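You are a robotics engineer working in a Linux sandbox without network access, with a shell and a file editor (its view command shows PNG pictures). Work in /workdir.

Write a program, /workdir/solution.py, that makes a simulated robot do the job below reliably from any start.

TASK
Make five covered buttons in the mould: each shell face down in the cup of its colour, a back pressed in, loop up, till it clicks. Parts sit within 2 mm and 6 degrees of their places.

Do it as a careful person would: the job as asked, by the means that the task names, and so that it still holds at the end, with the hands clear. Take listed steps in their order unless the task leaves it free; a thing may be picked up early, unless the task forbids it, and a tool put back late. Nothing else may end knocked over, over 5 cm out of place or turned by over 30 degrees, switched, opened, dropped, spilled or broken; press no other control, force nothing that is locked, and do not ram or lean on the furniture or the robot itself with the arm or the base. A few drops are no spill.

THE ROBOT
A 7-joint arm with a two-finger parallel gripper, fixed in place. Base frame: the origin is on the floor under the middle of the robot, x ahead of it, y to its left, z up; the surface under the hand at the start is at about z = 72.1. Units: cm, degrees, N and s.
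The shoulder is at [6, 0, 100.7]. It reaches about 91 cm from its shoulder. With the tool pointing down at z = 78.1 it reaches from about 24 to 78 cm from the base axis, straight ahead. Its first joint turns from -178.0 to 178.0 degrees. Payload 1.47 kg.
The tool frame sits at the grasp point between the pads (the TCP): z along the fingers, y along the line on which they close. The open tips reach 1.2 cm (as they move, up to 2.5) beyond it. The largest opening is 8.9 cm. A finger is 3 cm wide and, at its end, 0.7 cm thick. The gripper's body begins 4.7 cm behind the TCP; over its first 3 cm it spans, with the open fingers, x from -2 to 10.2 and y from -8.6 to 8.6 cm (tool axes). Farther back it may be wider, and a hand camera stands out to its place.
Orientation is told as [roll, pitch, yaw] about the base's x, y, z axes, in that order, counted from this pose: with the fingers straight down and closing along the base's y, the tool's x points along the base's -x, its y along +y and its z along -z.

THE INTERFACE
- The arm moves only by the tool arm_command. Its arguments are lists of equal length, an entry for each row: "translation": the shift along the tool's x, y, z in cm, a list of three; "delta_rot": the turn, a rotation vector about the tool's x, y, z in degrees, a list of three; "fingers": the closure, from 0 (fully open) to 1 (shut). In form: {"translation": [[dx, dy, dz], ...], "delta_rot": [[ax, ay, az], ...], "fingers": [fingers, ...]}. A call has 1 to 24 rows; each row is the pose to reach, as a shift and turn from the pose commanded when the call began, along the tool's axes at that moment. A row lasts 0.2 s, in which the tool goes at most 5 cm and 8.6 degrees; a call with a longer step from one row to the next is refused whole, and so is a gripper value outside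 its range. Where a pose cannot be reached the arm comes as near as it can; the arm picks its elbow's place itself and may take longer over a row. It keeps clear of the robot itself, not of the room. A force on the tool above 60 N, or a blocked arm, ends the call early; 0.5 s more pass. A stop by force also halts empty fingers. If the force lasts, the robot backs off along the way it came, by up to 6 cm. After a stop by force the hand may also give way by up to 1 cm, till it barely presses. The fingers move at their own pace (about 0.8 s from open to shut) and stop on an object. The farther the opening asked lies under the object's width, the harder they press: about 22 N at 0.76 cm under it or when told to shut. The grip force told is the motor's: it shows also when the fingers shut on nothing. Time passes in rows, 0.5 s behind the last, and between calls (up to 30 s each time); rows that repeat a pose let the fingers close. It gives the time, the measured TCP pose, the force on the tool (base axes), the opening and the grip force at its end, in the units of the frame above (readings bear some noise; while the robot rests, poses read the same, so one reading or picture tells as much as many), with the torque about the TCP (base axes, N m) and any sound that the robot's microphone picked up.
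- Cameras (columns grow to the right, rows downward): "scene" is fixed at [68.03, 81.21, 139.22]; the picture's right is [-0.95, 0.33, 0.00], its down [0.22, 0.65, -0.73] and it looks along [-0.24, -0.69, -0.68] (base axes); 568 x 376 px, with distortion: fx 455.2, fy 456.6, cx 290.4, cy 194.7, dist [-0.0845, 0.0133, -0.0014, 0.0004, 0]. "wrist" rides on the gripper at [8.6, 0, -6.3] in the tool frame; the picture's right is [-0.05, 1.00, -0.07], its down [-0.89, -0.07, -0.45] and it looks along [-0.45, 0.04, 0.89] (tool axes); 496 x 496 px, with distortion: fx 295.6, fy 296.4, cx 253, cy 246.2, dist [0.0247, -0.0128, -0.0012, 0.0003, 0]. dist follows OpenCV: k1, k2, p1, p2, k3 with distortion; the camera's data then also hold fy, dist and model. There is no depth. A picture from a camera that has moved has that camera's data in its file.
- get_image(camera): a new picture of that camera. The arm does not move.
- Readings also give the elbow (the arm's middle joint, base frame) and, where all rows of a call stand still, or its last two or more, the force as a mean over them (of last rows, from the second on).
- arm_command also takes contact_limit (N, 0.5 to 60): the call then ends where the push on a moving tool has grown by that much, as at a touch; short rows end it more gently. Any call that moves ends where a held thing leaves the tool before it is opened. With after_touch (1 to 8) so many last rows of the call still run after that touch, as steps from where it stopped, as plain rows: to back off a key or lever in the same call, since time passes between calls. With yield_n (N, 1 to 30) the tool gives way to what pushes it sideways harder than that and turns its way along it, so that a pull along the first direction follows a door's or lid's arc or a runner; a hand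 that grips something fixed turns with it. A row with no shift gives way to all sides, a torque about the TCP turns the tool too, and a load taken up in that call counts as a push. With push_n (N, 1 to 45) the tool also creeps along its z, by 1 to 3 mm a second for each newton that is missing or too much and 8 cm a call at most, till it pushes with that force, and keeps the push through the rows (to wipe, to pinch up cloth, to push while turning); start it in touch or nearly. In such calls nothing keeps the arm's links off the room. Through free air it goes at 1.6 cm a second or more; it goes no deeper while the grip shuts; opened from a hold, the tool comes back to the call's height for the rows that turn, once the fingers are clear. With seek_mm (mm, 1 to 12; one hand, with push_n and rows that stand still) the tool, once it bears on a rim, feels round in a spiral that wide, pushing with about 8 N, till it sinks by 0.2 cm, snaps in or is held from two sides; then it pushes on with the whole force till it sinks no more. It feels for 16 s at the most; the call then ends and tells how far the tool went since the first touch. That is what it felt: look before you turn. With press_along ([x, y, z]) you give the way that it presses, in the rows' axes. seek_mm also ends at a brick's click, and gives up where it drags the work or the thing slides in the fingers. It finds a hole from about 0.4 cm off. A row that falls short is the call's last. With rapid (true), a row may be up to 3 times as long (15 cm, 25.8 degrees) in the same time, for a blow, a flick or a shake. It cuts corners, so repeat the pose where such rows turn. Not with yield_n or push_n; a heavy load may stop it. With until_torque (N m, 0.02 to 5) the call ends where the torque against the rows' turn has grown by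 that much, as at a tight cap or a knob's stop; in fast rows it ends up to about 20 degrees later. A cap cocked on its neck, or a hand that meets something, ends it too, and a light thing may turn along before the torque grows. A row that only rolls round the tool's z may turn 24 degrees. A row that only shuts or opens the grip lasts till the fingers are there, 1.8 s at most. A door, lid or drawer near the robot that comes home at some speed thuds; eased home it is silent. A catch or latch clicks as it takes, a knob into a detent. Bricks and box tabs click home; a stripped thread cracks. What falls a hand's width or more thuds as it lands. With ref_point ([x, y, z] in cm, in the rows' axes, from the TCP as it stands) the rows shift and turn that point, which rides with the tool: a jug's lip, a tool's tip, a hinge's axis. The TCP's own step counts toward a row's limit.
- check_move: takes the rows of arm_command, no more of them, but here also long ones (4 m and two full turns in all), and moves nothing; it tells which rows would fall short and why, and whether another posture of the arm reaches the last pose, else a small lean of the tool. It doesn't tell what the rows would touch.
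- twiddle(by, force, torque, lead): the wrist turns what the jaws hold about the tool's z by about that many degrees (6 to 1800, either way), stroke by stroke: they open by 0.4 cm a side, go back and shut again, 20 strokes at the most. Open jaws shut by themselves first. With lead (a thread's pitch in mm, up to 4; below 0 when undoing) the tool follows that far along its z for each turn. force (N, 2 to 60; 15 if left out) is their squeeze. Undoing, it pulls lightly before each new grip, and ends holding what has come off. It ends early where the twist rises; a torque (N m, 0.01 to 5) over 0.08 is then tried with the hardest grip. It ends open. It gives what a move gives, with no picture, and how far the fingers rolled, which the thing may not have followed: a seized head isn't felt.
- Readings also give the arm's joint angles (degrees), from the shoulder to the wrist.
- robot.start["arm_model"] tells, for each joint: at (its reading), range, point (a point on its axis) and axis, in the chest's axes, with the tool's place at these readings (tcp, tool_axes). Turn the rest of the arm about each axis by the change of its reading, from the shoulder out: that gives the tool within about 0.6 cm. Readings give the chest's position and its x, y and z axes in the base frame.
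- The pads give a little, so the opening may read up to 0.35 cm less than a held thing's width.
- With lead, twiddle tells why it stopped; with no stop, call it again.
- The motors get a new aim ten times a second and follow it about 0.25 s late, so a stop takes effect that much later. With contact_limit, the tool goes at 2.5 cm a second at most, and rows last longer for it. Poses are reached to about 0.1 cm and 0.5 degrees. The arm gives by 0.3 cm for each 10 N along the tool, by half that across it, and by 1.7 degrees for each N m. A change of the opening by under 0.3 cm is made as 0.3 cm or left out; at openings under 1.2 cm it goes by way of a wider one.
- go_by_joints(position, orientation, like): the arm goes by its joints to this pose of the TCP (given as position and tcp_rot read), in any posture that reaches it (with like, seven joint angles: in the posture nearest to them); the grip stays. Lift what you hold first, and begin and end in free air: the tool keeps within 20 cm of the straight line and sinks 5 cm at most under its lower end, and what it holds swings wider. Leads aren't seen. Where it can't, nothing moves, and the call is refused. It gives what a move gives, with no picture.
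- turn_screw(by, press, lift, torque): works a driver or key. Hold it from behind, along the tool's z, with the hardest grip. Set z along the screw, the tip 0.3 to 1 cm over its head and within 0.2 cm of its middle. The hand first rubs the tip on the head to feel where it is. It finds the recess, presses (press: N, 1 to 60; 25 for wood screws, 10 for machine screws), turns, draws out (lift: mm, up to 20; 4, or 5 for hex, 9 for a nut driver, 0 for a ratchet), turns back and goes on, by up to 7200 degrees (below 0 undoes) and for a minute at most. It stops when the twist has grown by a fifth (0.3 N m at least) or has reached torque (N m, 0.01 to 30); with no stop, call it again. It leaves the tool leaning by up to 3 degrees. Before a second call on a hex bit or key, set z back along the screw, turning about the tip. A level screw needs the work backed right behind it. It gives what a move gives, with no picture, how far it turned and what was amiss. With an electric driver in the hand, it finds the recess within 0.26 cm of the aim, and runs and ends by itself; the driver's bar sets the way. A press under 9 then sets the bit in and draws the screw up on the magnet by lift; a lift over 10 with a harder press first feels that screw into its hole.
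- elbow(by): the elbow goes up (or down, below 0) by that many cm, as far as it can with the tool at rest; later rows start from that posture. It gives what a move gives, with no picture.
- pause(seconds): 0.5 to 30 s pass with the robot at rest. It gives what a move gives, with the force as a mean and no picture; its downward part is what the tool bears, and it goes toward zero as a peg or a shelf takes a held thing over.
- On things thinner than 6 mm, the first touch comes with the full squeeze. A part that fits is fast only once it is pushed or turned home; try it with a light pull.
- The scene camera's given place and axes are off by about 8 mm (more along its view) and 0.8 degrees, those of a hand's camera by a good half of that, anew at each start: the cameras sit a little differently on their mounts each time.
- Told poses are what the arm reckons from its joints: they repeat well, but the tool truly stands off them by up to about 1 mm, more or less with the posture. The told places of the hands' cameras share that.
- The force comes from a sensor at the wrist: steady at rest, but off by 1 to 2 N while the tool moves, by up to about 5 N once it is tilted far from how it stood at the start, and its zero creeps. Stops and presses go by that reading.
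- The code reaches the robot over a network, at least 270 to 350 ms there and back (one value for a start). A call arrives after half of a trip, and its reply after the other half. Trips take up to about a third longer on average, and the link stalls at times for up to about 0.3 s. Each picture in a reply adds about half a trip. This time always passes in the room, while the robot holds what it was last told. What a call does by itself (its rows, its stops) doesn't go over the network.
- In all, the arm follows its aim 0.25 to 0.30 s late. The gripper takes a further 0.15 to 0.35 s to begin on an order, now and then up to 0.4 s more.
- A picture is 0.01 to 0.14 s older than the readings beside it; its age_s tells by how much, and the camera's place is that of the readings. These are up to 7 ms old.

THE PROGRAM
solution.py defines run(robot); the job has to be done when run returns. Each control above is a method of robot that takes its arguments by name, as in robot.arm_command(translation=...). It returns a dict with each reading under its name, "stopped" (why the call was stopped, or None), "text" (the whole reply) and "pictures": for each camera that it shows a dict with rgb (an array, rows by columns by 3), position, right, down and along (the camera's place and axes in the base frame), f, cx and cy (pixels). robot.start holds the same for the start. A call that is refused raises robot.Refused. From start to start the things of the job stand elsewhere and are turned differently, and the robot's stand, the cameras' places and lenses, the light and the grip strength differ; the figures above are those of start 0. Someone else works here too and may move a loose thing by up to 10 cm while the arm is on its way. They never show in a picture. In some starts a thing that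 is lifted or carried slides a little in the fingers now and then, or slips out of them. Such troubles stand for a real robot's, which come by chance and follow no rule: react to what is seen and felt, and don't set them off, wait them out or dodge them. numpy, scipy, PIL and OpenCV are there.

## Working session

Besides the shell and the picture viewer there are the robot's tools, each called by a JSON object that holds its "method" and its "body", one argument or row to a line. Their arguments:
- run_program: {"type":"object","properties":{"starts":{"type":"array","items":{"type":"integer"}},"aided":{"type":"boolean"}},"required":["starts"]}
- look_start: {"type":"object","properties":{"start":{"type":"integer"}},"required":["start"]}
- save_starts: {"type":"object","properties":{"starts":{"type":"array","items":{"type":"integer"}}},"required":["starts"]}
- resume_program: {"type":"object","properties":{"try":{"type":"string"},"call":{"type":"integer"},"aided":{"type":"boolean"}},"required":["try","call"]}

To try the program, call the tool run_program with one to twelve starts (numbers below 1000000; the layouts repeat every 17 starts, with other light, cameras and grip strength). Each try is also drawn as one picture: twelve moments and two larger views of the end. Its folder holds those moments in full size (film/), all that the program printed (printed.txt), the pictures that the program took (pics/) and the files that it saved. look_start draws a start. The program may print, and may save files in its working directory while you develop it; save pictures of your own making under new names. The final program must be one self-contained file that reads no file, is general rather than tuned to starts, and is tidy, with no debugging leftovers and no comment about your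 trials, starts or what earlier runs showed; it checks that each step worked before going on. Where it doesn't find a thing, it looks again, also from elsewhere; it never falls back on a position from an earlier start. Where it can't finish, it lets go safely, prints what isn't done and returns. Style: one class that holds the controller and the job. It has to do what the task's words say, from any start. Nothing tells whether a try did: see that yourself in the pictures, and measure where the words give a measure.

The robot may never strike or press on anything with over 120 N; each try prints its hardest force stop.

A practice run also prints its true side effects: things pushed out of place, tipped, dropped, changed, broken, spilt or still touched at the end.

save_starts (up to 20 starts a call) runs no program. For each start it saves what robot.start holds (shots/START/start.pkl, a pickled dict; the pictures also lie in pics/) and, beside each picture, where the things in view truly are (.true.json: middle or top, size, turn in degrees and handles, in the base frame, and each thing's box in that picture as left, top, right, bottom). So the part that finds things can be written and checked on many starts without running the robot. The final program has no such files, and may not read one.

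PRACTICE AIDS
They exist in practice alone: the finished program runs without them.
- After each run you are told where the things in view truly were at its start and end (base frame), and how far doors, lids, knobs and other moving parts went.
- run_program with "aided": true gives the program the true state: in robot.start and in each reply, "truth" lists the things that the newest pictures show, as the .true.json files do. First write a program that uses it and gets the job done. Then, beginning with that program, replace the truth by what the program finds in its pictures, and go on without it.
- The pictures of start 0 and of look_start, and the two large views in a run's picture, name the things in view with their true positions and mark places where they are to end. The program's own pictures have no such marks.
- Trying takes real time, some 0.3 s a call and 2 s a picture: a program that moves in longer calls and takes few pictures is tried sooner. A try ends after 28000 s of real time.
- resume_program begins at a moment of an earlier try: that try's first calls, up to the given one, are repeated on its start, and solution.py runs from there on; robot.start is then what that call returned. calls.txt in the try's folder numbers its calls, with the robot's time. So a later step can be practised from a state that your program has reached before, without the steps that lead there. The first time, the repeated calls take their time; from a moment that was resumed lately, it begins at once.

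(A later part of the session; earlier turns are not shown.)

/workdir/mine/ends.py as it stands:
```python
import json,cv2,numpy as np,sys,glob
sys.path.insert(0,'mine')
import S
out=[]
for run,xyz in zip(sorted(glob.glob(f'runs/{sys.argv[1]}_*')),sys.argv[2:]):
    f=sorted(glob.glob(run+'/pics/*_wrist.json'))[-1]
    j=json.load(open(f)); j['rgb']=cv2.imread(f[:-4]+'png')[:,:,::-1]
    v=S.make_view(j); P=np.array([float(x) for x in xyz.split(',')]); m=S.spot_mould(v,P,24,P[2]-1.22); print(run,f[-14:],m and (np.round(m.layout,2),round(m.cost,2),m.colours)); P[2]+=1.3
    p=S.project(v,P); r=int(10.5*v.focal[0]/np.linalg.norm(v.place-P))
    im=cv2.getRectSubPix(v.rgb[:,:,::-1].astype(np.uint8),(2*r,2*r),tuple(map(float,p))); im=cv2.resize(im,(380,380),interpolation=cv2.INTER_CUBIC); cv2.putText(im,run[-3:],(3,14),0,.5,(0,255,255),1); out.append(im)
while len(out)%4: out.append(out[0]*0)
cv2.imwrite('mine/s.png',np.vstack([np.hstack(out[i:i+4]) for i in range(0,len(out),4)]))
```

{"method": "run_program", "body": {
  "starts": [136,137,138,139,140,141,142,143,144,145,146,147]
}}

```text
start 136: the program ran to its end; ended at 481 s after 228 calls; force stops 0; side effects: none; picture: runs/033_start136/film.png
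truly, at the start (base frame, cm): red button shell middle [59.7, 2.6, 72.7], turned -14.0 degrees; green button shell middle [51.5, 8.7, 72.7], turned -134.0 degrees; blue button shell middle [46.9, 16.5, 72.7], turned 132.0 degrees; yellow button shell middle [80.0, -2.7, 72.7], turned -27.0 degrees; pink button shell middle [42.5, 39.3, 72.7], turned 126.0 degrees; large button back middle [51.1, 48.0, 72.9], turned -22.0 degrees; large button back middle [43.2, 30.9, 72.9], turned 33.0 degrees; large button back middle [63.0, -5.6, 72.9], turned 10.0 degrees; small button back middle [66.8, 9.8, 72.9], turned 168.0 degrees; small button back middle [79.4, 21.8, 72.9], turned 168.0 degrees; grey button shell middle [37.0, 33.0, 72.7], turned 117.0 degrees; button mould middle [59.8, 20.6, 73.3], turned -48.0 degrees
truly, at the end (base frame, cm): red button shell middle [57.9, 26.9, 74.4], turned 11.0 degrees; green button shell middle [61.9, 22.4, 74.4], turned 148.0 degrees; blue button shell middle [65.8, 18.0, 74.4], turned 126.0 degrees; yellow button shell middle [55.5, 20.8, 74.4], turned -7.0 degrees; pink button shell middle [59.6, 16.4, 74.4], turned 95.0 degrees; large button back middle [61.9, 22.4, 75.3], turned -50.0 degrees; large button back middle [57.9, 26.9, 75.3], turned 20.0 degrees; large button back middle [65.8, 18.0, 75.3], turned 34.0 degrees; small button back middle [55.5, 20.8, 75.3], turned -179.0 degrees; small button back middle [59.6, 16.4, 75.3], turned 157.0 degrees; button mould middle [59.8, 20.6, 73.3], turned -48.0 degrees; lint roller middle [68.3, 35.6, 74.6], turned 87.0 degrees; grey button shell middle [37.0, 33.0, 72.7], turned 117.0 degrees; small green basket middle [92.9, 6.7, 74.9], turned 124.0 degrees

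start 137: the program ran to its end; ended at 525 s after 250 calls; force stops 0; side effects: none; picture: runs/033_start137/film.png
truly, at the start (base frame, cm): red button shell middle [47.6, 10.7, 72.6], turned 171.0 degrees; green button shell middle [56.5, 1.2, 72.6], turned 81.0 degrees; blue button shell middle [45.4, 59.3, 72.6], turned -119.0 degrees; yellow button shell middle [41.3, 18.1, 72.6], turned 121.0 degrees; pink button shell middle [39.6, 59.7, 72.6], turned -16.0 degrees; large button back middle [67.7, 8.4, 72.8], turned -155.0 degrees; large button back middle [36.7, 35.9, 72.8], turned 70.0 degrees; large button back middle [52.0, 5.9, 72.8], turned 21.0 degrees; small button back middle [69.1, 26.6, 72.8], turned 84.0 degrees; small button back middle [44.7, 41.5, 72.8], turned -137.0 degrees; grey button shell middle [30.0, 42.5, 72.6], turned 171.0 degrees; lint roller middle [56.4, 51.2, 82.7], turned 104.0 degrees; button mould middle [50.9, 28.9, 73.3], turned -46.0 degrees
truly, at the end (base frame, cm): red button shell middle [48.7, 35.2, 74.4], turned -160.0 degrees; green button shell middle [52.9, 30.9, 74.4], turned 113.0 degrees; blue button shell middle [57.1, 26.5, 74.4], turned -76.0 degrees; yellow button shell middle [46.5, 29.0, 74.4], turned 130.0 degrees; pink button shell middle [50.8, 24.6, 74.4], turned -19.0 degrees; large button back middle [57.1, 26.5, 75.3], turned -94.0 degrees; large button back middle [48.7, 35.2, 75.3], turned 54.0 degrees; large button back middle [52.9, 30.9, 75.3], turned 45.0 degrees; small button back middle [46.5, 29.0, 75.3], turned 96.0 degrees; small button back middle [50.8, 24.6, 75.3], turned 180.0 degrees; button mould middle [50.9, 28.9, 73.3], turned -46.0 degrees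; lint roller middle [56.4, 51.2, 82.7], turned 104.0 degrees; grey button shell middle [30.0, 42.5, 72.6], turned 171.0 degrees; small green basket middle [82.6, 5.1, 74.8], turned 121.0 degrees
Trouble: the fingers missed the part

start 138: the program ran to its end; ended at 725 s after 331 calls; force stops 0; side effects: none; picture: runs/033_start138/film.png
truly, at the start (base frame, cm): red button shell middle [30.4, 62.1, 72.9], turned -172.0 degrees; green button shell middle [33.3, 39.5, 72.9], turned -120.0 degrees; blue button shell middle [42.9, 34.0, 72.9], turned 101.0 degrees; yellow button shell middle [10.8, 54.7, 72.9], turned -172.0 degrees; pink button shell middle [24.8, 63.5, 72.9], turned 115.0 degrees; large button back middle [63.3, 31.9, 73.2], turned 66.0 degrees; large button back middle [65.7, 50.9, 73.2], turned 147.0 degrees; large button back middle [36.1, 76.1, 73.2], turned -72.0 degrees; small button back middle [59.8, 46.5, 73.2], turned -62.0 degrees; small button back middle [26.6, 43.2, 73.2], turned -64.0 degrees; button mould middle [44.1, 47.5, 73.6], turned -27.0 degrees; grey button shell middle [21.3, 51.6, 72.9], turned 90.0 degrees; lint roller middle [48.4, 64.4, 74.9], turned 131.0 degrees
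truly, at the end (base frame, cm): red button shell middle [40.2, 52.4, 74.6], turned 174.0 degrees; green button shell middle [45.3, 49.8, 74.6], turned -127.0 degrees; blue button shell middle [50.5, 47.3, 74.6], turned 106.0 degrees; yellow button shell middle [40.3, 46.2, 74.6], turned 161.0 degrees; pink button shell middle [45.4, 43.6, 74.6], turned 91.0 degrees; large button back middle [40.2, 52.4, 75.5], turned 92.0 degrees; large button back middle [50.5, 47.3, 75.5], turned 177.0 degrees; large button back middle [45.3, 49.8, 75.5], turned -109.0 degrees; small button back middle [40.3, 46.2, 75.5], turned -46.0 degrees; small button back middle [45.4, 43.6, 75.5], turned -69.0 degrees; button mould middle [44.1, 47.5, 73.6], turned -27.0 degrees; lint roller middle [48.4, 64.4, 74.9], turned 131.0 degrees; grey button shell middle [21.3, 51.6, 72.9], turned 90.0 degrees
Trouble: the part slipped out of the fingers
Trouble: the part slipped out of the fingers
Trouble: the part slipped out of the fingers
Trouble: the part slipped out of the fingers

start 139: the program ran to its end; ended at 514 s after 247 calls; force stops 0; side effects: none; picture: runs/033_start139/film.png
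truly, at the start (base frame, cm): red button shell middle [24.7, 44.9, 72.6], turned 37.0 degrees; green button shell middle [58.7, 36.6, 72.6], turned -178.0 degrees; blue button shell middle [77.5, 27.9, 72.6], turned 177.0 degrees; yellow button shell middle [46.8, 67.5, 72.6], turned -34.0 degrees; pink button shell middle [34.3, 33.3, 72.6], turned 105.0 degrees; large button back middle [72.5, 25.6, 72.8], turned 135.0 degrees; large button back middle [58.1, 27.4, 72.8], turned 31.0 degrees; large button back middle [61.1, 43.1, 72.8], turned -59.0 degrees; small button back middle [41.4, 30.9, 72.8], turned 157.0 degrees; small button back middle [31.8, 54.1, 72.8], turned -12.0 degrees; grey button shell middle [21.2, 50.8, 72.6], turned 133.0 degrees; lint roller middle [45.0, 59.8, 82.4], turned 157.0 degrees; button mould middle [46.5, 45.3, 73.2], turned -3.0 degrees
truly, at the end (base frame, cm): red button shell middle [40.9, 48.2, 74.3], turned 23.0 degrees; green button shell middle [46.6, 47.9, 74.3], turned 166.0 degrees; blue button shell middle [52.3, 47.6, 74.3], turned -109.0 degrees; yellow button shell middle [43.4, 42.7, 74.3], turned -51.0 degrees; pink button shell middle [49.1, 42.3, 74.3], turned 102.0 degrees; large button back middle [52.3, 47.6, 75.1], turned 167.0 degrees; large button back middle [46.6, 47.9, 75.1], turned 30.0 degrees; large button back middle [40.9, 48.2, 75.1], turned -42.0 degrees; small button back middle [49.1, 42.3, 75.1], turned 160.0 degrees; small button back middle [43.4, 42.7, 75.1], turned -29.0 degrees; button mould middle [46.5, 45.3, 73.2], turned -3.0 degrees; lint roller middle [45.0, 59.8, 82.4], turned 157.0 degrees; grey button shell middle [21.2, 50.8, 72.6], turned 133.0 degrees; small green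 basket middle [81.9, 41.5, 75.1], turned 173.0 degrees
Trouble: the part slipped out of the fingers

start 140: the program ran to its end; ended at 411 s after 199 calls; force stops 0; side effects: none; picture: runs/033_start140/film.png
truly, at the start (base frame, cm): red button shell middle [62.6, 15.1, 71.5], turned -77.0 degrees; green button shell middle [39.8, 42.5, 71.5], turned 171.0 degrees; blue button shell middle [32.0, 31.3, 71.5], turned -27.0 degrees; yellow button shell middle [75.2, 7.5, 71.5], turned 128.0 degrees; pink button shell middle [33.5, 54.4, 71.5], turned -11.0 degrees; large button back middle [41.7, 21.2, 71.8], turned 46.0 degrees; large button back middle [32.8, 46.4, 71.8], turned -138.0 degrees; large button back middle [67.4, 30.7, 71.8], turned -146.0 degrees; small button back middle [49.2, 12.5, 71.8], turned 149.0 degrees; small button back middle [31.0, 36.9, 71.8], turned 114.0 degrees; button mould middle [49.6, 31.9, 72.2], turned -23.0 degrees; grey button shell middle [25.2, 38.3, 71.5], turned 154.0 degrees
truly, at the end (base frame, cm): red button shell middle [45.4, 36.5, 73.2], turned -50.0 degrees; green button shell middle [50.6, 34.3, 73.2], turned 157.0 degrees; blue button shell middle [55.8, 32.1, 73.2], turned -45.0 degrees; yellow button shell middle [46.0, 30.5, 73.2], turned 159.0 degrees; pink button shell middle [51.1, 28.2, 73.2], turned -43.0 degrees; large button back middle [45.4, 36.5, 74.1], turned 57.0 degrees; large button back middle [50.6, 34.3, 74.1], turned -161.0 degrees; large button back middle [55.8, 32.1, 74.1], turned -140.0 degrees; small button back middle [46.0, 30.5, 74.1], turned 171.0 degrees; small button back middle [51.1, 28.2, 74.1], turned 88.0 degrees; button mould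 middle [49.6, 31.9, 72.2], turned -23.0 degrees; lint roller middle [56.6, 49.1, 73.8], turned 143.0 degrees; grey button shell middle [25.2, 38.3, 71.5], turned 154.0 degrees; small green basket middle [81.9, 21.5, 73.9], turned 170.0 degrees

start 141: the program ran to its end; ended at 480 s after 236 calls; force stops 0; side effects: none; picture: runs/033_start141/film.png
truly, at the start (base frame, cm): red button shell middle [37.1, 30.2, 73.5], turned -143.0 degrees; green button shell middle [43.4, 45.1, 73.5], turned -4.0 degrees; blue button shell middle [37.8, 50.0, 73.5], turned 40.0 degrees; yellow button shell middle [64.7, 11.3, 73.5], turned -36.0 degrees; pink button shell middle [33.1, 20.8, 73.5], turned 114.0 degrees; large button back middle [72.1, -4.1, 73.8], turned 179.0 degrees; large button back middle [28.1, 44.3, 73.8], turned 68.0 degrees; large button back middle [54.8, 4.9, 73.8], turned 3.0 degrees; small button back middle [51.5, -0.3, 73.8], turned -123.0 degrees; small button back middle [73.1, 1.6, 73.8], turned -46.0 degrees; grey button shell middle [29.0, 32.5, 73.5], turned 98.0 degrees; button mould middle [52.8, 22.0, 74.2], turned -102.0 degrees; lint roller middle [60.5, 38.6, 75.5], turned 151.0 degrees
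truly, at the end (base frame, cm): red button shell middle [56.7, 27.1, 75.3], turned -160.0 degrees; green button shell middle [55.5, 21.4, 75.3], turned -32.0 degrees; blue button shell middle [54.2, 15.6, 75.3], turned 16.0 degrees; yellow button shell middle [50.4, 25.5, 75.3], turned -16.0 degrees; pink button shell middle [49.2, 19.6, 75.3], turned 101.0 degrees; large button back middle [54.2, 15.6, 76.2], turned -114.0 degrees; large button back middle [55.5, 21.4, 76.2], turned 30.0 degrees; large button back middle [56.7, 27.1, 76.2], turned 25.0 degrees; small button back middle [50.4, 25.5, 76.2], turned -92.0 degrees; small button back middle [49.2, 19.6, 76.2], turned -65.0 degrees; button mould middle [52.8, 22.0, 74.2], turned -102.0 degrees; lint roller middle [60.5, 38.6, 75.5], turned 151.0 degrees; grey button shell middle [29.0, 32.5, 73.5], turned 98.0 degrees; small green basket middle [89.0, 3.7, 75.9], turned 135.0 degrees
Trouble: the part slipped out of the fingers

start 142: the program ran to its end; ended at 491 s after 232 calls; force stops 0; side effects: none; picture: runs/033_start142/film.png
truly, at the start (base frame, cm): red button shell middle [21.9, 47.0, 73.3], turned 127.0 degrees; green button shell middle [40.8, 12.4, 73.3], turned -112.0 degrees; blue button shell middle [30.3, 57.0, 73.3], turned 148.0 degrees; yellow button shell middle [50.4, 29.8, 73.3], turned 133.0 degrees; pink button shell middle [26.6, 25.1, 73.3], turned -10.0 degrees; large button back middle [21.5, 40.1, 73.6], turned 156.0 degrees; large button back middle [43.6, 7.8, 73.6], turned -135.0 degrees; large button back middle [19.6, 54.1, 73.6], turned -5.0 degrees; small button back middle [48.1, 18.6, 73.6], turned -84.0 degrees; small button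 back middle [39.8, 60.0, 73.6], turned -19.0 degrees; grey button shell middle [13.7, 44.4, 73.3], turned 161.0 degrees; button mould middle [36.2, 35.2, 74.0], turned -73.0 degrees; lint roller middle [46.1, 47.3, 75.2], turned 145.0 degrees
truly, at the end (base frame, cm): red button shell middle [37.1, 41.6, 75.1], turned 98.0 degrees; green button shell middle [38.9, 35.9, 75.1], turned -79.0 degrees; blue button shell middle [40.6, 30.3, 75.1], turned 117.0 degrees; yellow button shell middle [32.5, 37.1, 75.1], turned 154.0 degrees; pink button shell middle [34.2, 31.4, 75.1], turned -12.0 degrees; large button back middle [37.1, 41.6, 76.0], turned 123.0 degrees; large button back middle [40.6, 30.3, 76.0], turned -104.0 degrees; large button back middle [38.9, 35.9, 76.0], turned -35.0 degrees; small button back middle [32.5, 37.1, 76.0], turned -54.0 degrees; small button back middle [34.2, 31.4, 76.0], turned -32.0 degrees; button mould middle [36.2, 35.2, 74.0], turned -73.0 degrees; lint roller middle [46.1, 47.3, 75.2], turned 145.0 degrees; grey button shell middle [13.7, 44.4, 73.3], turned 161.0 degrees; small green basket middle [68.3, 21.8, 76.0], turned 111.0 degrees
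Trouble: the part did not come to rest on its seat

start 143: the program ran to its end; ended at 667 s after 307 calls; force stops 0; side effects: none; picture: runs/033_start143/film.png
truly, at the start (base frame, cm): red button shell middle [20.1, 50.6, 72.5], turned 58.0 degrees; green button shell middle [57.8, 52.1, 72.5], turned 82.0 degrees; blue button shell middle [51.4, 38.6, 72.5], turned 47.0 degrees; yellow button shell middle [47.1, 31.6, 72.5], turned -139.0 degrees; pink button shell middle [27.9, 77.9, 72.5], turned -67.0 degrees; large button back middle [60.0, 25.3, 72.8], turned -154.0 degrees; large button back middle [24.5, 44.4, 72.8], turned 61.0 degrees; large button back middle [18.1, 70.6, 72.8], turned 55.0 degrees; small button back middle [41.8, 36.5, 72.8], turned -12.0 degrees; small button back middle [57.8, 29.9, 72.8], turned 41.0 degrees; button mould middle [40.3, 50.5, 73.2], turned -17.0 degrees; grey button shell middle [15.1, 57.2, 72.5], turned -167.0 degrees
truly, at the end (base frame, cm): red button shell middle [35.0, 55.3, 74.4], turned 60.0 degrees; green button shell middle [41.2, 53.3, 74.4], turned -30.0 degrees; blue button shell middle [47.3, 51.5, 74.4], turned 59.0 degrees; yellow button shell middle [36.4, 48.4, 74.4], turned -180.0 degrees; pink button shell middle [42.4, 46.5, 74.4], turned -38.0 degrees; large button back middle [47.3, 51.5, 75.4], turned -103.0 degrees; large button back middle [35.0, 55.3, 75.4], turned -153.0 degrees; large button back middle [41.2, 53.3, 75.4], turned -108.0 degrees; small button back middle [36.4, 48.4, 75.4], turned 1.0 degrees; small button back middle [42.4, 46.5, 75.4], turned 127.0 degrees; button mould middle [40.3, 50.5, 73.2], turned -17.0 degrees; lint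 roller middle [39.7, 64.8, 74.6], turned 149.0 degrees; grey button shell middle [15.1, 57.2, 72.5], turned -167.0 degrees; small green basket middle [70.5, 44.2, 74.9], turned 166.0 degrees
Trouble: the part slipped out of the fingers
Trouble: the part slipped out of the fingers

start 144: the program ran to its end; ended at 466 s after 223 calls; force stops 0; side effects: none; picture: runs/033_start144/film.png
truly, at the start (base frame, cm): red button shell middle [46.4, 8.5, 71.7], turned 131.0 degrees; green button shell middle [59.4, 13.9, 71.7], turned -12.0 degrees; blue button shell middle [37.6, 41.0, 71.7], turned 128.0 degrees; yellow button shell middle [28.7, 26.2, 71.7], turned 126.0 degrees; pink button shell middle [36.4, 21.8, 71.7], turned 118.0 degrees; large button back middle [60.7, -8.3, 72.0], turned 103.0 degrees; large button back middle [38.3, 54.9, 72.0], turned -46.0 degrees; large button back middle [29.4, 49.2, 72.0], turned -139.0 degrees; small button back middle [55.9, 17.1, 72.0], turned 111.0 degrees; small button back middle [71.2, 4.1, 72.0], turned 139.0 degrees
truly, at the end (base frame, cm): red button shell middle [46.7, 32.4, 73.4], turned 157.0 degrees; green button shell middle [49.4, 27.5, 73.4], turned 7.0 degrees; blue button shell middle [52.1, 22.6, 73.4], turned 104.0 degrees; yellow button shell middle [43.3, 27.4, 73.4], turned 117.0 degrees; pink button shell middle [46.0, 22.5, 73.4], turned 113.0 degrees; large button back middle [52.1, 22.6, 74.2], turned 138.0 degrees; large button back middle [49.4, 27.5, 74.2], turned -59.0 degrees; large button back middle [46.7, 32.4, 74.2], turned -166.0 degrees; small button back middle [43.3, 27.4, 74.2], turned 127.0 degrees; small button back middle [46.0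, 22.5, 74.2], turned -171.0 degrees; button mould middle [47.1, 26.3, 72.4], turned -61.0 degrees; lint roller middle [50.0, 45.8, 73.6], turned 159.0 degrees; grey button shell middle [22.6, 35.2, 71.7], turned 116.0 degrees; small green basket middle [81.5, 10.8, 74.1], turned 148.0 degrees

start 145: the program ran to its end; ended at 492 s after 237 calls; force stops 0; side effects: none; picture: runs/033_start145/film.png
truly, at the start (base frame, cm): red button shell middle [39.8, 50.0, 71.5], turned -143.0 degrees; green button shell middle [56.5, 19.9, 71.5], turned -52.0 degrees; blue button shell middle [67.1, 7.2, 71.5], turned 137.0 degrees; yellow button shell middle [37.2, 32.2, 71.5], turned -128.0 degrees; pink button shell middle [33.2, 64.5, 71.5], turned -45.0 degrees; large button back middle [23.5, 52.9, 71.8], turned -114.0 degrees; large button back middle [43.5, 23.5, 71.8], turned 92.0 degrees; large button back middle [62.6, 18.8, 71.8], turned -124.0 degrees; small button back middle [42.2, 60.3, 71.8], turned -4.0 degrees; small button back middle [65.4, 28.7, 71.8], turned 144.0 degrees; button mould middle [49.5, 38.0, 72.2], turned -65.0 degrees; grey button shell middle [29.3, 49.3, 71.5], turned 100.0 degrees; lint roller middle [58.1, 56.7, 73.5], turned -177.0 degrees
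truly, at the end (base frame, cm): red button shell middle [49.4, 44.5, 73.3], turned -151.0 degrees; green button shell middle [52.0, 39.2, 73.3], turned -35.0 degrees; blue button shell middle [54.5, 33.9, 73.3], turned 165.0 degrees; yellow button shell middle [45.5, 39.4, 73.3], turned -131.0 degrees; pink button shell middle [48.0, 34.1, 73.3], turned -91.0 degrees; large button back middle [52.0, 39.2, 74.2], turned -143.0 degrees; large button back middle [49.4, 44.5, 74.2], turned 121.0 degrees; large button back middle [54.5, 33.9, 74.2], turned -108.0 degrees; small button back middle [48.0, 34.1, 74.2], turned -42.0 degrees; small button back middle [45.5, 39.4, 74.2], turned 162.0 degrees; button mould middle [49.5, 38.0, 72.2], turned -65.0 degrees; lint roller middle [58.1, 56.7, 73.5], turned -177.0 degrees; small green basket middle [85.3, 20.4, 74.2], turned 130.0 degrees
Trouble: the part slipped out of the fingers

start 146: the program ran to its end; ended at 582 s after 279 calls; force stops 0; side effects: none; picture: runs/033_start146/film.png
truly, at the start (base frame, cm): red button shell middle [65.4, 21.9, 71.8], turned 179.0 degrees; green button shell middle [27.0, 49.3, 71.8], turned 167.0 degrees; blue button shell middle [28.8, 29.3, 71.8], turned 167.0 degrees; yellow button shell middle [13.2, 45.2, 71.8], turned 4.0 degrees; pink button shell middle [71.1, 31.9, 71.8], turned -121.0 degrees; large button back middle [59.4, 24.3, 72.1], turned -68.0 degrees; large button back middle [38.3, 45.6, 72.1], turned 123.0 degrees; large button back middle [45.7, 13.9, 72.1], turned -30.0 degrees; small button back middle [63.1, 29.7, 72.1], turned 72.0 degrees; small button back middle [62.7, 10.8, 72.1], turned -98.0 degrees; grey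 button shell middle [23.9, 36.3, 71.8], turned 166.0 degrees; lint roller middle [52.1, 44.8, 73.7], turned 117.0 degrees; button mould middle [46.2, 30.0, 72.5], turned -26.0 degrees
truly, at the end (base frame, cm): red button shell middle [42.1, 35.1, 73.6], turned -169.0 degrees; green button shell middle [47.5, 32.5, 73.6], turned 133.0 degrees; blue button shell middle [52.8, 29.9, 73.6], turned 173.0 degrees; yellow button shell middle [42.3, 28.6, 73.6], turned -39.0 degrees; pink button shell middle [47.6, 26.0, 73.6], turned -128.0 degrees; large button back middle [42.1, 35.1, 74.5], turned -50.0 degrees; large button back middle [47.5, 32.5, 74.5], turned 105.0 degrees; large button back middle [52.8, 29.9, 74.5], turned -19.0 degrees; small button back middle [42.3, 28.6, 74.5], turned 83.0 degrees; small button back middle [47.6, 26.0, 74.5], turned -111.0 degrees; button mould middle [46.2, 30.0, 72.5], turned -26.0 degrees; lint roller middle [52.1, 44.8, 73.7], turned 117.0 degrees; grey button shell middle [23.9, 36.3, 71.8], turned 166.0 degrees; small green basket middle [80.6, 17.6, 74.3], turned 143.0 degrees
Trouble: the fingers missed the part
Trouble: the part slipped out of the fingers
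Trouble: the part slipped out of the fingers

start 147: the program ran to its end; ended at 400 s after 202 calls; force stops 0; side effects: none; picture: runs/033_start147/film.png
truly, at the start (base frame, cm): red button shell middle [34.2, 55.7, 72.1], turned 118.0 degrees; green button shell middle [42.5, 18.2, 72.1], turned 0.0 degrees; blue button shell middle [51.8, 48.5, 72.1], turned 43.0 degrees; yellow button shell middle [50.7, 5.5, 72.1], turned -26.0 degrees; pink button shell middle [48.2, 38.8, 72.1], turned 58.0 degrees; large button back middle [48.0, 18.6, 72.3], turned 103.0 degrees; large button back middle [59.5, 0.0, 72.3], turned 10.0 degrees; large button back middle [70.0, 0.4, 72.3], turned -106.0 degrees; small button back middle [62.5, 7.8, 72.3], turned 78.0 degrees; small button back middle [65.9, 10.4, 72.3], turned -116.0 degrees; button mould middle [56.5, 23.7, 72.7], turned -65.0 degrees; lint roller middle [66.1, 36.2, 82.4], turned 137.0 degrees; grey button shell middle [34.1, 36.4, 72.1], turned -176.0 degrees
truly, at the end (base frame, cm): red button shell middle [56.6, 30.0, 73.8], turned 30.0 degrees; green button shell middle [58.9, 24.9, 73.9], turned 22.0 degrees; blue button shell middle [61.4, 19.6, 73.8], turned 14.0 degrees; yellow button shell middle [52.7, 25.1, 73.8], turned -2.0 degrees; pink button shell middle [55.0, 19.9, 73.8], turned 39.0 degrees; large button back middle [56.6, 30.0, 74.6], turned 90.0 degrees; large button back middle [58.9, 24.8, 74.7], turned 15.0 degrees; large button back middle [61.4, 19.6, 74.6], turned -87.0 degrees; small button back middle [55.0, 19.9, 74.6], turned 92.0 degrees; small button back middle [52.7, 25.1, 74.6], turned -99.0 degrees; button mould middle [56.5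, 23.7, 72.7], turned -65.0 degrees; lint roller middle [66.1, 36.2, 82.4], turned 137.0 degrees; grey button shell middle [34.1, 36.4, 72.1], turned -176.0 degrees; small green basket middle [89.5, 7.4, 74.5], turned 119.0 degrees
```

```bash
cd /workdir && cmp solution.py mine/final_v3.py && echo same && python3 mine/ends.py 033 59.8,20.6,73.3 50.9,28.9,73.3 44.1,47.5,73.6 46.5,45.3,73.2 49.6,31.9,72.2 52.8,22,74.2 36.2,35.2,74 40.3,50.5,73.2 47.1,26.3,72.4 49.5,38,72.2 46.2,30,72.5 56.5,23.7,72.7; ls runs | tail -15
```

```text
same
runs/033_start136 268_wrist.json (array([ 59.56,  20.95, 311.4 ,   1.04]), np.float64(0.26), ('red', 'green', 'blue', 'yellow', 'pink'))
runs/033_start137 291_wrist.json (array([ 50.35,  28.12, 314.  ,   0.98]), np.float64(0.41), ('red', 'green', 'blue', 'yellow', 'pink'))
runs/033_start138 377_wrist.json (array([ 44.8 ,  47.22, 333.6 ,   0.95]), np.float64(0.2), ('red', 'green', 'blue', 'yellow', 'pink'))
runs/033_start139 289_wrist.json (array([ 46.33,  44.74, 352.6 ,   0.98]), np.float64(0.44), ('red', 'green', 'blue', 'yellow', 'pink'))
runs/033_start140 236_wrist.json (array([ 49.37,  31.51, 336.  ,   0.94]), np.float64(0.22), ('red', 'green', 'blue', 'yellow', 'pink'))
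runs/033_start141 277_wrist.json (array([ 52.09,  21.81, 261.2 ,   0.98]), np.float64(0.43), ('red', 'green', 'blue', 'yellow', 'pink'))
runs/033_start142 271_wrist.json (array([ 36.06,  34.56, 283.8 ,   0.98]), np.float64(0.41), ('red', 'green', 'blue', 'yellow', 'pink'))
runs/033_start143 352_wrist.json (array([ 40.03,  50.87, 344.8 ,   0.98]), np.float64(0.49), ('red', 'green', 'blue', 'yellow', 'pink'))
runs/033_start144 262_wrist.json (array([ 47.18,  25.87, 299.8 ,   0.92]), np.float64(0.4), ('red', 'green', 'blue', 'yellow', 'pink'))
runs/033_start145 278_wrist.json None
runs/033_start146 322_wrist.json (array([ 46.73,  30.03, 337.2 ,   0.98]), np.float64(0.42), ('red', 'green', 'blue', 'yellow', 'pink'))
runs/033_start147 240_wrist.json (array([ 56.82,  24.03, 297.2 ,   0.98]), np.float64(0.42), ('red', 'green', 'blue', 'yellow', 'pink'))
032_start116
032_start119
032_start122
033_start136
033_start137
033_start138
033_start139
033_start140
033_start141
033_start142
033_start143
033_start144
033_start145
033_start146
033_start147
```

View /workdir/mine/s.png

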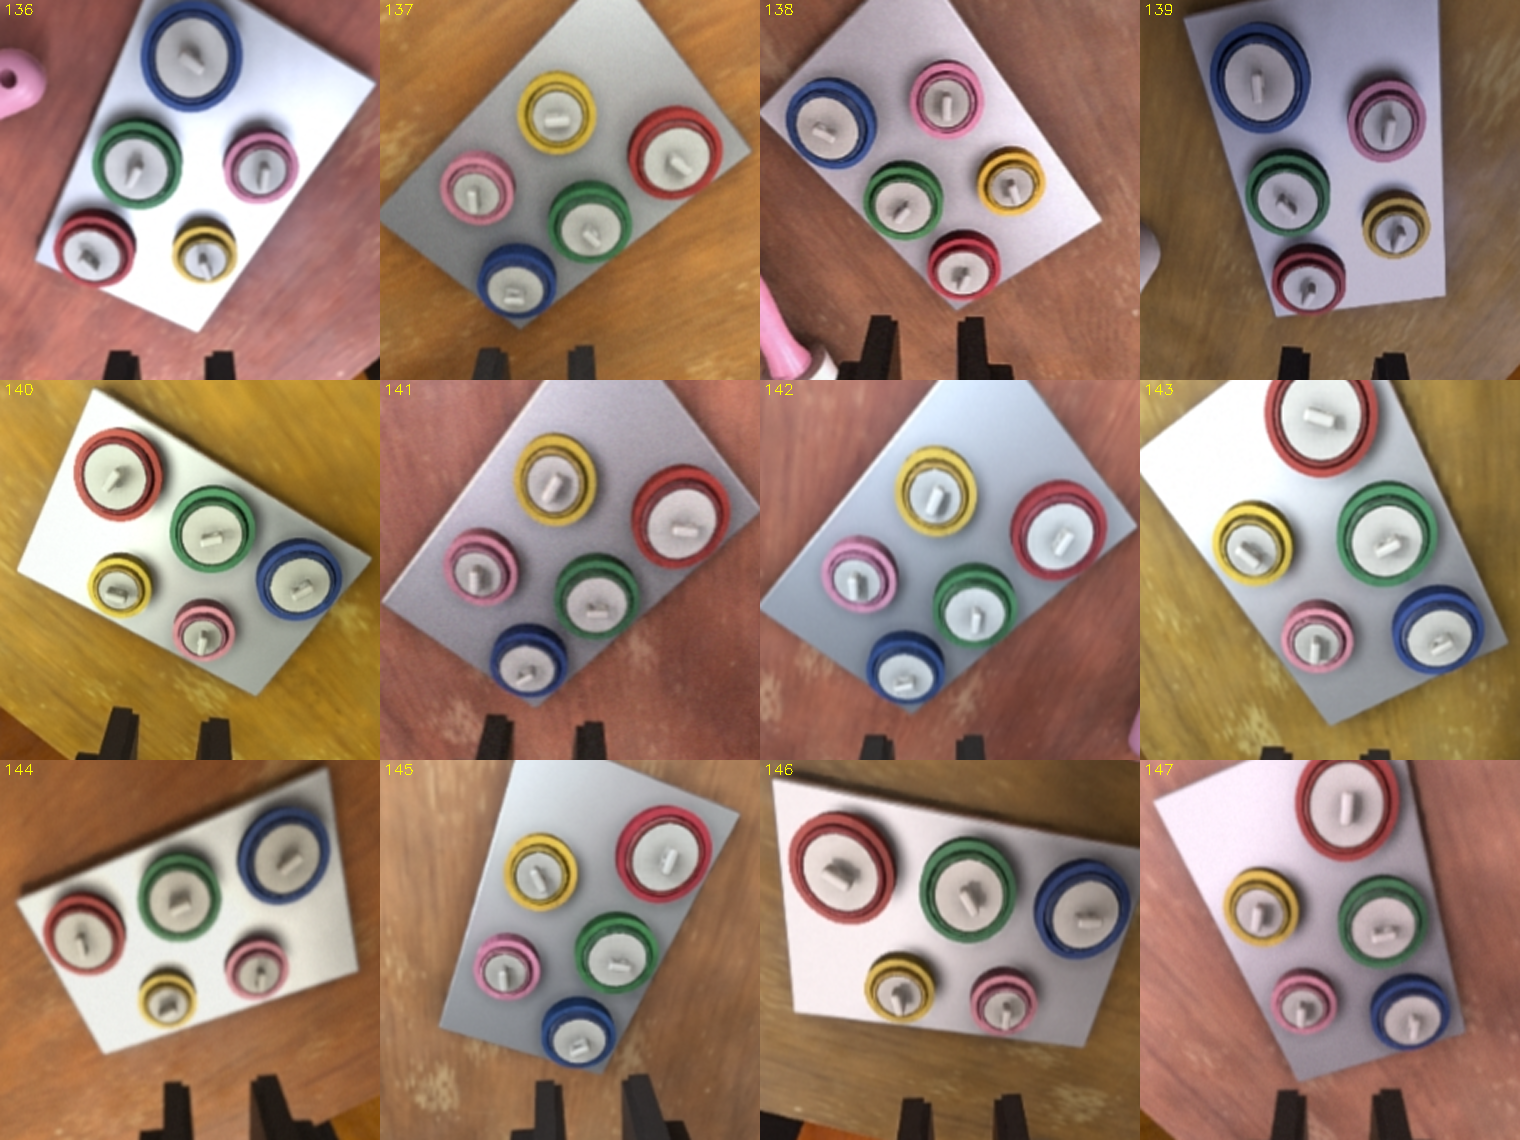

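```bash
cd /workdir && tail -8 runs/033_start147/calls.txt; echo; cat runs/033_start147/printed.txt; echo; cat runs/033_start145/printed.txt; ls runs/033_start147; grep -c -i click runs/033_start1*/calls.txt
```

```text
195 391.2 s arm_command
196 392.8 s arm_command
197 394.3 s arm_command
198 395.3 s arm_command
199 397.6 s arm_command
200 397.9 s get_image
201 399.3 s arm_command
202 399.6 s get_image


Trouble: the part slipped out of the fingers
calls.txt
film
film.png
pics
printed.txt
solution.py
runs/033_start136/calls.txt:0
runs/033_start137/calls.txt:0
runs/033_start138/calls.txt:0
runs/033_start139/calls.txt:0
runs/033_start140/calls.txt:0
runs/033_start141/calls.txt:0
runs/033_start142/calls.txt:0
runs/033_start143/calls.txt:0
runs/033_start144/calls.txt:0
runs/033_start145/calls.txt:0
runs/033_start146/calls.txt:0
runs/033_start147/calls.txt:0
```

```bash
cd /workdir && cmp solution.py mine/final_v3.py && cat > solution.py <<'EOF'
def run(robot):
    for camera in ("wrist", "scene"):
        reply = robot.get_image(camera=camera)
        for thing in reply.get("truth", []):
            print(camera, thing)
    raise RuntimeError("measurement only")
EOF
```

```text
(no output)
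```

{"method": "resume_program", "body": {
  "try": "033_start147",
  "call": 202,
  "aided": true
}}

```text
start 147: the program crashed; ended at 401 s after 2 calls; force stops 0; side effects: none; picture: runs/034_start147/film.png
truly, at the start (base frame, cm): red button shell middle [34.2, 55.7, 72.1], turned 118.0 degrees; green button shell middle [42.5, 18.2, 72.1], turned 0.0 degrees; blue button shell middle [51.8, 48.5, 72.1], turned 43.0 degrees; yellow button shell middle [50.7, 5.5, 72.1], turned -26.0 degrees; pink button shell middle [48.2, 38.8, 72.1], turned 58.0 degrees; large button back middle [48.0, 18.6, 72.3], turned 103.0 degrees; large button back middle [59.5, 0.0, 72.3], turned 10.0 degrees; large button back middle [70.0, 0.4, 72.3], turned -106.0 degrees; small button back middle [62.5, 7.8, 72.3], turned 78.0 degrees; small button back middle [65.9, 10.4, 72.3], turned -116.0 degrees; button mould middle [56.5, 23.7, 72.7], turned -65.0 degrees; lint roller middle [66.1, 36.2, 82.4], turned 137.0 degrees; grey button shell middle [34.1, 36.4, 72.1], turned -176.0 degrees
truly, at the end (base frame, cm): red button shell middle [56.6, 30.0, 73.8], turned 30.0 degrees; green button shell middle [58.9, 24.9, 73.9], turned 22.0 degrees; blue button shell middle [61.4, 19.6, 73.8], turned 14.0 degrees; yellow button shell middle [52.7, 25.1, 73.8], turned -2.0 degrees; pink button shell middle [55.0, 19.9, 73.8], turned 39.0 degrees; large button back middle [56.6, 30.0, 74.6], turned 90.0 degrees; large button back middle [58.9, 24.8, 74.7], turned 15.0 degrees; large button back middle [61.4, 19.6, 74.6], turned -87.0 degrees; small button back middle [55.0, 19.9, 74.6], turned 92.0 degrees; small button back middle [52.7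, 25.1, 74.6], turned -99.0 degrees; button mould middle [56.5, 23.7, 72.7], turned -65.0 degrees; lint roller middle [66.1, 36.2, 82.4], turned 137.0 degrees; grey button shell middle [34.1, 36.4, 72.1], turned -176.0 degrees; small green basket middle [89.5, 7.4, 74.5], turned 119.0 degrees
89.5, 7.4, 74.5], 'size': [18.5, 14.6, 5.8], 'yaw': 119.0, 'tilt': 0, 'foot_top_z': [71.5, 77.4]}
scene {'name': 'red button shell', 'centre': [56.6, 30.0, 73.8], 'size': [3.6, 3.6, 1.1], 'yaw': 30.0, 'tilt': 0, 'foot_top_z': [73.2, 74.3]}
scene {'name': 'green button shell', 'centre': [58.9, 24.9, 73.9], 'size': [3.6, 3.6, 1.1], 'yaw': 22.0, 'tilt': 5, 'foot_top_z': [73.1, 74.6]}
scene {'name': 'blue button shell', 'centre': [61.4, 19.6, 73.8], 'size': [3.6, 3.6, 1.1], 'yaw': 14.0, 'tilt': 0, 'foot_top_z': [73.2, 74.3]}
scene {'name': 'yellow button shell', 'centre': [52.7, 25.1, 73.8], 'size': [2.8, 2.8, 1.1], 'yaw': -2.0, 'tilt': 0, 'foot_top_z': [73.2, 74.3]}
scene {'name': 'pink button shell', 'centre': [55.0, 19.9, 73.8], 'size': [2.8, 2.8, 1.1], 'yaw': 39.0, 'tilt': 0, 'foot_top_z': [73.2, 74.3]}
scene {'name': 'large button back', 'centre': [56.6, 30.0, 74.6], 'size': [3.1, 3.1, 1.6], 'yaw': 90.0, 'tilt': 0, 'foot_top_z': [73.8, 75.4]}
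scene {'name': 'large button back', 'centre': [58.9, 24.8, 74.7], 'size': [3.1, 3.1, 1.6], 'yaw': 15.0, 'tilt': 5, 'foot_top_z': [73.7, 75.7]}
scene {'name': 'large button back', 'centre': [61.4, 19.6, 74.6], 'size': [3.1, 3.1, 1.6], 'yaw': -87.0, 'tilt': 0, 'foot_top_z': [73.8, 75.4]}
scene {'name': 'small button back', 'centre': [55.0, 19.9, 74.6], 'size': [2.3, 2.3, 1.6], 'yaw': 92.0, 'tilt': 0, 'foot_top_z': [73.8, 75.4]}
scene {'name': 'small button back', 'centre': [52.7, 25.1, 74.6], 'size': [2.3, 2.3, 1.6], 'yaw': -99.0, 'tilt': 0, 'foot_top_z': [73.8, 75.4]}
scene {'name': 'button mould', 'centre': [56.5, 23.7, 72.7], 'size': [17.7, 11.5, 2.4], 'yaw': -65.0, 'tilt': 0, 'foot_top_z': [71.5, 73.9]}
scene {'name': 'lint roller', 'centre': [66.1, 36.2, 82.4], 'size': [21.7, 5.1, 5.1], 'yaw': 137.0, 'tilt': 90, 'foot_top_z': [71.5, 93.3], 'handles': [[66.1, 36.2, 88.0]]}
scene {'name': 'grey button shell', 'centre': [34.1, 36.4, 72.1], 'size': [3.6, 3.6, 1.1], 'yaw': -176.0, 'tilt': 0, 'foot_top_z': [71.5, 72.6]}
scene {'name': 'small green basket', 'centre': [89.5, 7.4, 74.5], 'size': [18.5, 14.6, 5.8], 'yaw': 119.0, 'tilt': 0, 'foot_top_z': [71.5, 77.4]}
Traceback (most recent call last):
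  File "solution.py", line 6, in run
    raise RuntimeError("measurement only")
RuntimeError: measurement only
```

```bash
cd /workdir && cp mine/final_v3.py solution.py && cmp solution.py runs/033_start147/solution.py && echo restored
```

```text
restored
```

```bash
cd /workdir && ls src mine | head -120; wc -l src/*; cat mk.sh; cat mine/ed.py
```

```text
mine:
B.pkl
C
R.pkl
S.py
add28.py
base.py
base.txt
cal.pkl
calls.py
cases.py
cmp.py
collect.py
common.py
data.py
drops.py
dshow.py
e0.png
e1.png
e1.py
e2.py
e3.py
e4.py
ed.py
ends.py
ends30.png
final_v1.py
final_v2.py
final_v3.py
geo.py
lay.png
layouts.pkl
lint.py
m1.py
m2.py
m3.py
m_motion0.py
moved.py
n.sh
new.txt
new_back22.txt
o.png
o0.txt
o1.txt
ok.py
pics.py
s.png
s1.png
scenes0.png
scenes1.png
sheet.py
src_before_recovery
src_v2
src_v3
src_v4
src_v5
t1.py
t10.py
t11.py
t12.py
t13.py
t14.py
t15.py
t16.py
t17.py
t18.py
t19.py
t2.py
t20.py
t21.py
t22.py
t23.py
t24.py
t25.py
t26.py
t3.py
t4.py
t5.py
t6.py
t7.py
t8.py
t9.py
two.sh
u1.py
u2.py
u3.py
u4.py
u5.py
where.py
wrists0.png
wrists1.png
x0.npy
z.png
z107.py
zoom.py

src:
a_head.py
b_cam.py
b_rings.py
c_mould.py
d_parts.py
d_tumbled.py
e_room.py
m_class.py
n_look.py
o_job.py
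z_dev.py
  141 src/a_head.py
  116 src/b_cam.py
   49 src/b_rings.py
   83 src/c_mould.py
   73 src/d_parts.py
  111 src/d_tumbled.py
   74 src/e_room.py
  245 src/m_class.py
  159 src/n_look.py
  468 src/o_job.py
   98 src/z_dev.py
 1617 total
cd /workdir; cat src/[a-z]_*.py > mine/S.py
if [ "$1" = dev ]; then sed "s/^MODE = .*/MODE = '${2:-none}'/" mine/S.py > solution.py; fi
if [ "$1" = final ]; then cat src/[a-y]_*.py | grep -v '#DEV' > solution.py; fi
def sub(f,*pairs):
    s=open('/workdir/src/'+f).read()
    for a,b in zip(pairs[::2],pairs[1::2]):
        assert s.count(a)==1,(f,a,s.count(a))
        s=s.replace(a,b)
    open('/workdir/src/'+f,'w').write(s)
def cut(f,a,b,new):
    s=open('/workdir/src/'+f).read()
    i=s.index(a); j=s.index(b,i) if b else len(s)
    open('/workdir/src/'+f,'w').write(s[:i]+new+s[j:])
```

```bash
cd /workdir && grep -n "^class \|    def \|^def " solution.py
```

```text
61:def unit(v):
65:def wrap(angle, period=360.0):
69:def heading(angle):
75:def turned(xy, angle):
81:def at_height(xy, z):
86:def raised(pose, height):
90:def spokes(count):
94:def grid(*axes):
99:def steps(most, count):
104:def frame(axis):
110:def tilt(axis):
114:def turn_matrix(vector):
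118:def tool_axes(tcp_rot):
122:def tip_reach(opening):
127:def batches(rows):
132:def lean_cost(lean):
136:def righting_costs(slant):
144:def make_view(picture, reading=None):
164:def mask_hand(view, margin):
176:def mask_solid(view, corners):
180:def remount(view, mount):
186:def project(view, points):
199:def colours_at(view, pixels):
205:def mask_at(mask, pixels):
212:def in_sight(view, points, pixels):
218:def grain(view, place):
223:def plan_view(view, centre, half, z, step):
231:def tint(rgb):
237:def tint_misses(tints, models, palest):
243:def paint_misses(tints, palest):
247:def shine(rgb):
252:def peaks(score, spacing, least, most):
260:def ring(view, centre, radius, side=0, metal=False, axes=np.eye(3)):
265:def ring_pixels(circle, outward, extra=0.0):
269:def find_edges(circle, reach):
289:def fit_rings(rings_at, guess, spread, reaches, first=None):
291:    def misses(change):
295:    def strain(change, slack):
309:def cup_places(layout):
314:def mould_rings(view, table, layout):
320:def mark_cups(view, table, layout):
329:def spot_mould(view, centre, half, table):
339:    def best_of(layouts):
365:def colour_cast(views, table, layout):
373:def outline_mould(view, table, layout):
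392:def spot_discs(view, centre, half, z, scale):
408:def name_part(view, xy, roundness, floor, scale):
410:    def disc(x, height):
413:    def profile(middle, radii, height):
444:def find_parts(view, centre, half, floor, scale):
451:def loop_streaks(view, foot, axis, scale):
465:def body_radius(part):
469:def half_depth(part, slant):
474:def likeness(view, part, wood):
488:def likeness_at(view, pixels):
492:def drum_score(views, part, scale, poses, gap):
505:        def sample(at, height):
519:def spot_drums(views, part, scale, places, chance, random):
521:    def scores(poses, gap):
542:def face_pattern(views, part, scale, middle, axis):
555:def outline_drum(views, part, scale, pose):
557:    def rings_at(x):
576:def wood_tint(views, middle):
584:def bare_table(view, wood):
596:def off_the_wood(views, wood, points):
603:def plate_distance(xy, layout):
608:def table_edge(views, middle, away, things):
624:def map_room(views, table, layout, parts, edge, wood):
650:class ButtonMaker:
653:    def __init__(self, robot):
677:    def bearing(self, place):
680:    def polar(self, poses):
685:    def cartesian(self, polar):
689:    def axes(self, poses):
695:    def wrist_and_elbow(self, poses):
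706:    def wrist_bend(self, poses, wrist, elbow):
714:    def hand_balls(self):
723:    def room_distance(self, points):
727:    def open_ground(self, xy):
734:    def low_things(self, xy, parts):
746:    def crowding(self, poses, neighbours=None):
769:    def read_pose(self):
776:    def force(self):
779:    def send(self, rows, brace=(0.0, 0.0, 0.0), **options):
799:    def sweep(self, start, end, stride):
808:    def move(self, *poses, stride=4.2, **options):
817:    def route(self, goal):
823:        def costs(vias):
845:    def travel(self, goal):
856:    def take_posture(self, bearing):
874:    def drawn_back(self, poses, height=HOVER):
881:    def set_fingers(self, opening):
885:    def touch_down(self, pose, above, below):
895:    def look(self):
906:    def find_mould(self):
922:    def survey(self, shift=0.0):
932:    def calibrate(self, views, table_spread):
946:        def rings_at(x):
960:    def take_stock(self, views):
967:    def map_table(self, views):
976:    def note_parts(self, view, centre, half):
978:        def worth(part):
994:    def forget(self, place):
997:    def sure_parts(self):
1000:    def look_at_mould(self, spin, height):
1009:    def prepare(self):
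1027:    def track_mould(self, view):
1029:        def settle(layout):
1041:    def regain_mould(self):
1050:    def best_pose(self, poses, costs, neighbours=None):
1055:    def screening(self, poses, place):
1061:    def handles(self, part):
1074:    def finger_lifts(self, poses, part, handle, neighbours):
1091:    def grasp_by(self, part, handle):
1122:    def plan_grasp(self, part):
1128:    def look_from_elsewhere(self, place, tried):
1138:    def part_for(self, kind, cup):
1143:    def locate(self, need):
1145:        def wanted(part):
1148:        def promise(part):
1174:    def grip(self, part, pose):
1200:    def free_spot(self, lean):
1213:    def set_down(self):
1228:    def let_go(self):
1234:    def fetch(self, kind, cup):
1249:    def ground(self, xy):
1257:    def sight(self, part, views, place, half):
1259:        def chance(poses):
1292:    def examine(self, part, place):
1304:    def find_fallen(self, part, place):
1314:    def search_table(self, part):
1324:    def retrieve(self):
1347:    def in_cup(self, view, cup, kind):
1355:    def check_cup(self, cup, kind):
1365:    def lower_into(self, cup):
1367:        def poses():
1388:    def seat_shell(self, cup):
1398:    def press(self):
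1400:        def clicked():
1421:    def fit_back(self, cup):
1429:    def clear_cup(self, cup):
1443:    def come_up(self):
1450:    def attempt(self, *stages):
1460:    def advance(self, cup, failures):
1470:    def make_buttons(self):
1477:    def abandon(self):
1483:    def inspect(self):
1491:    def work(self):
1502:def run(robot):
```

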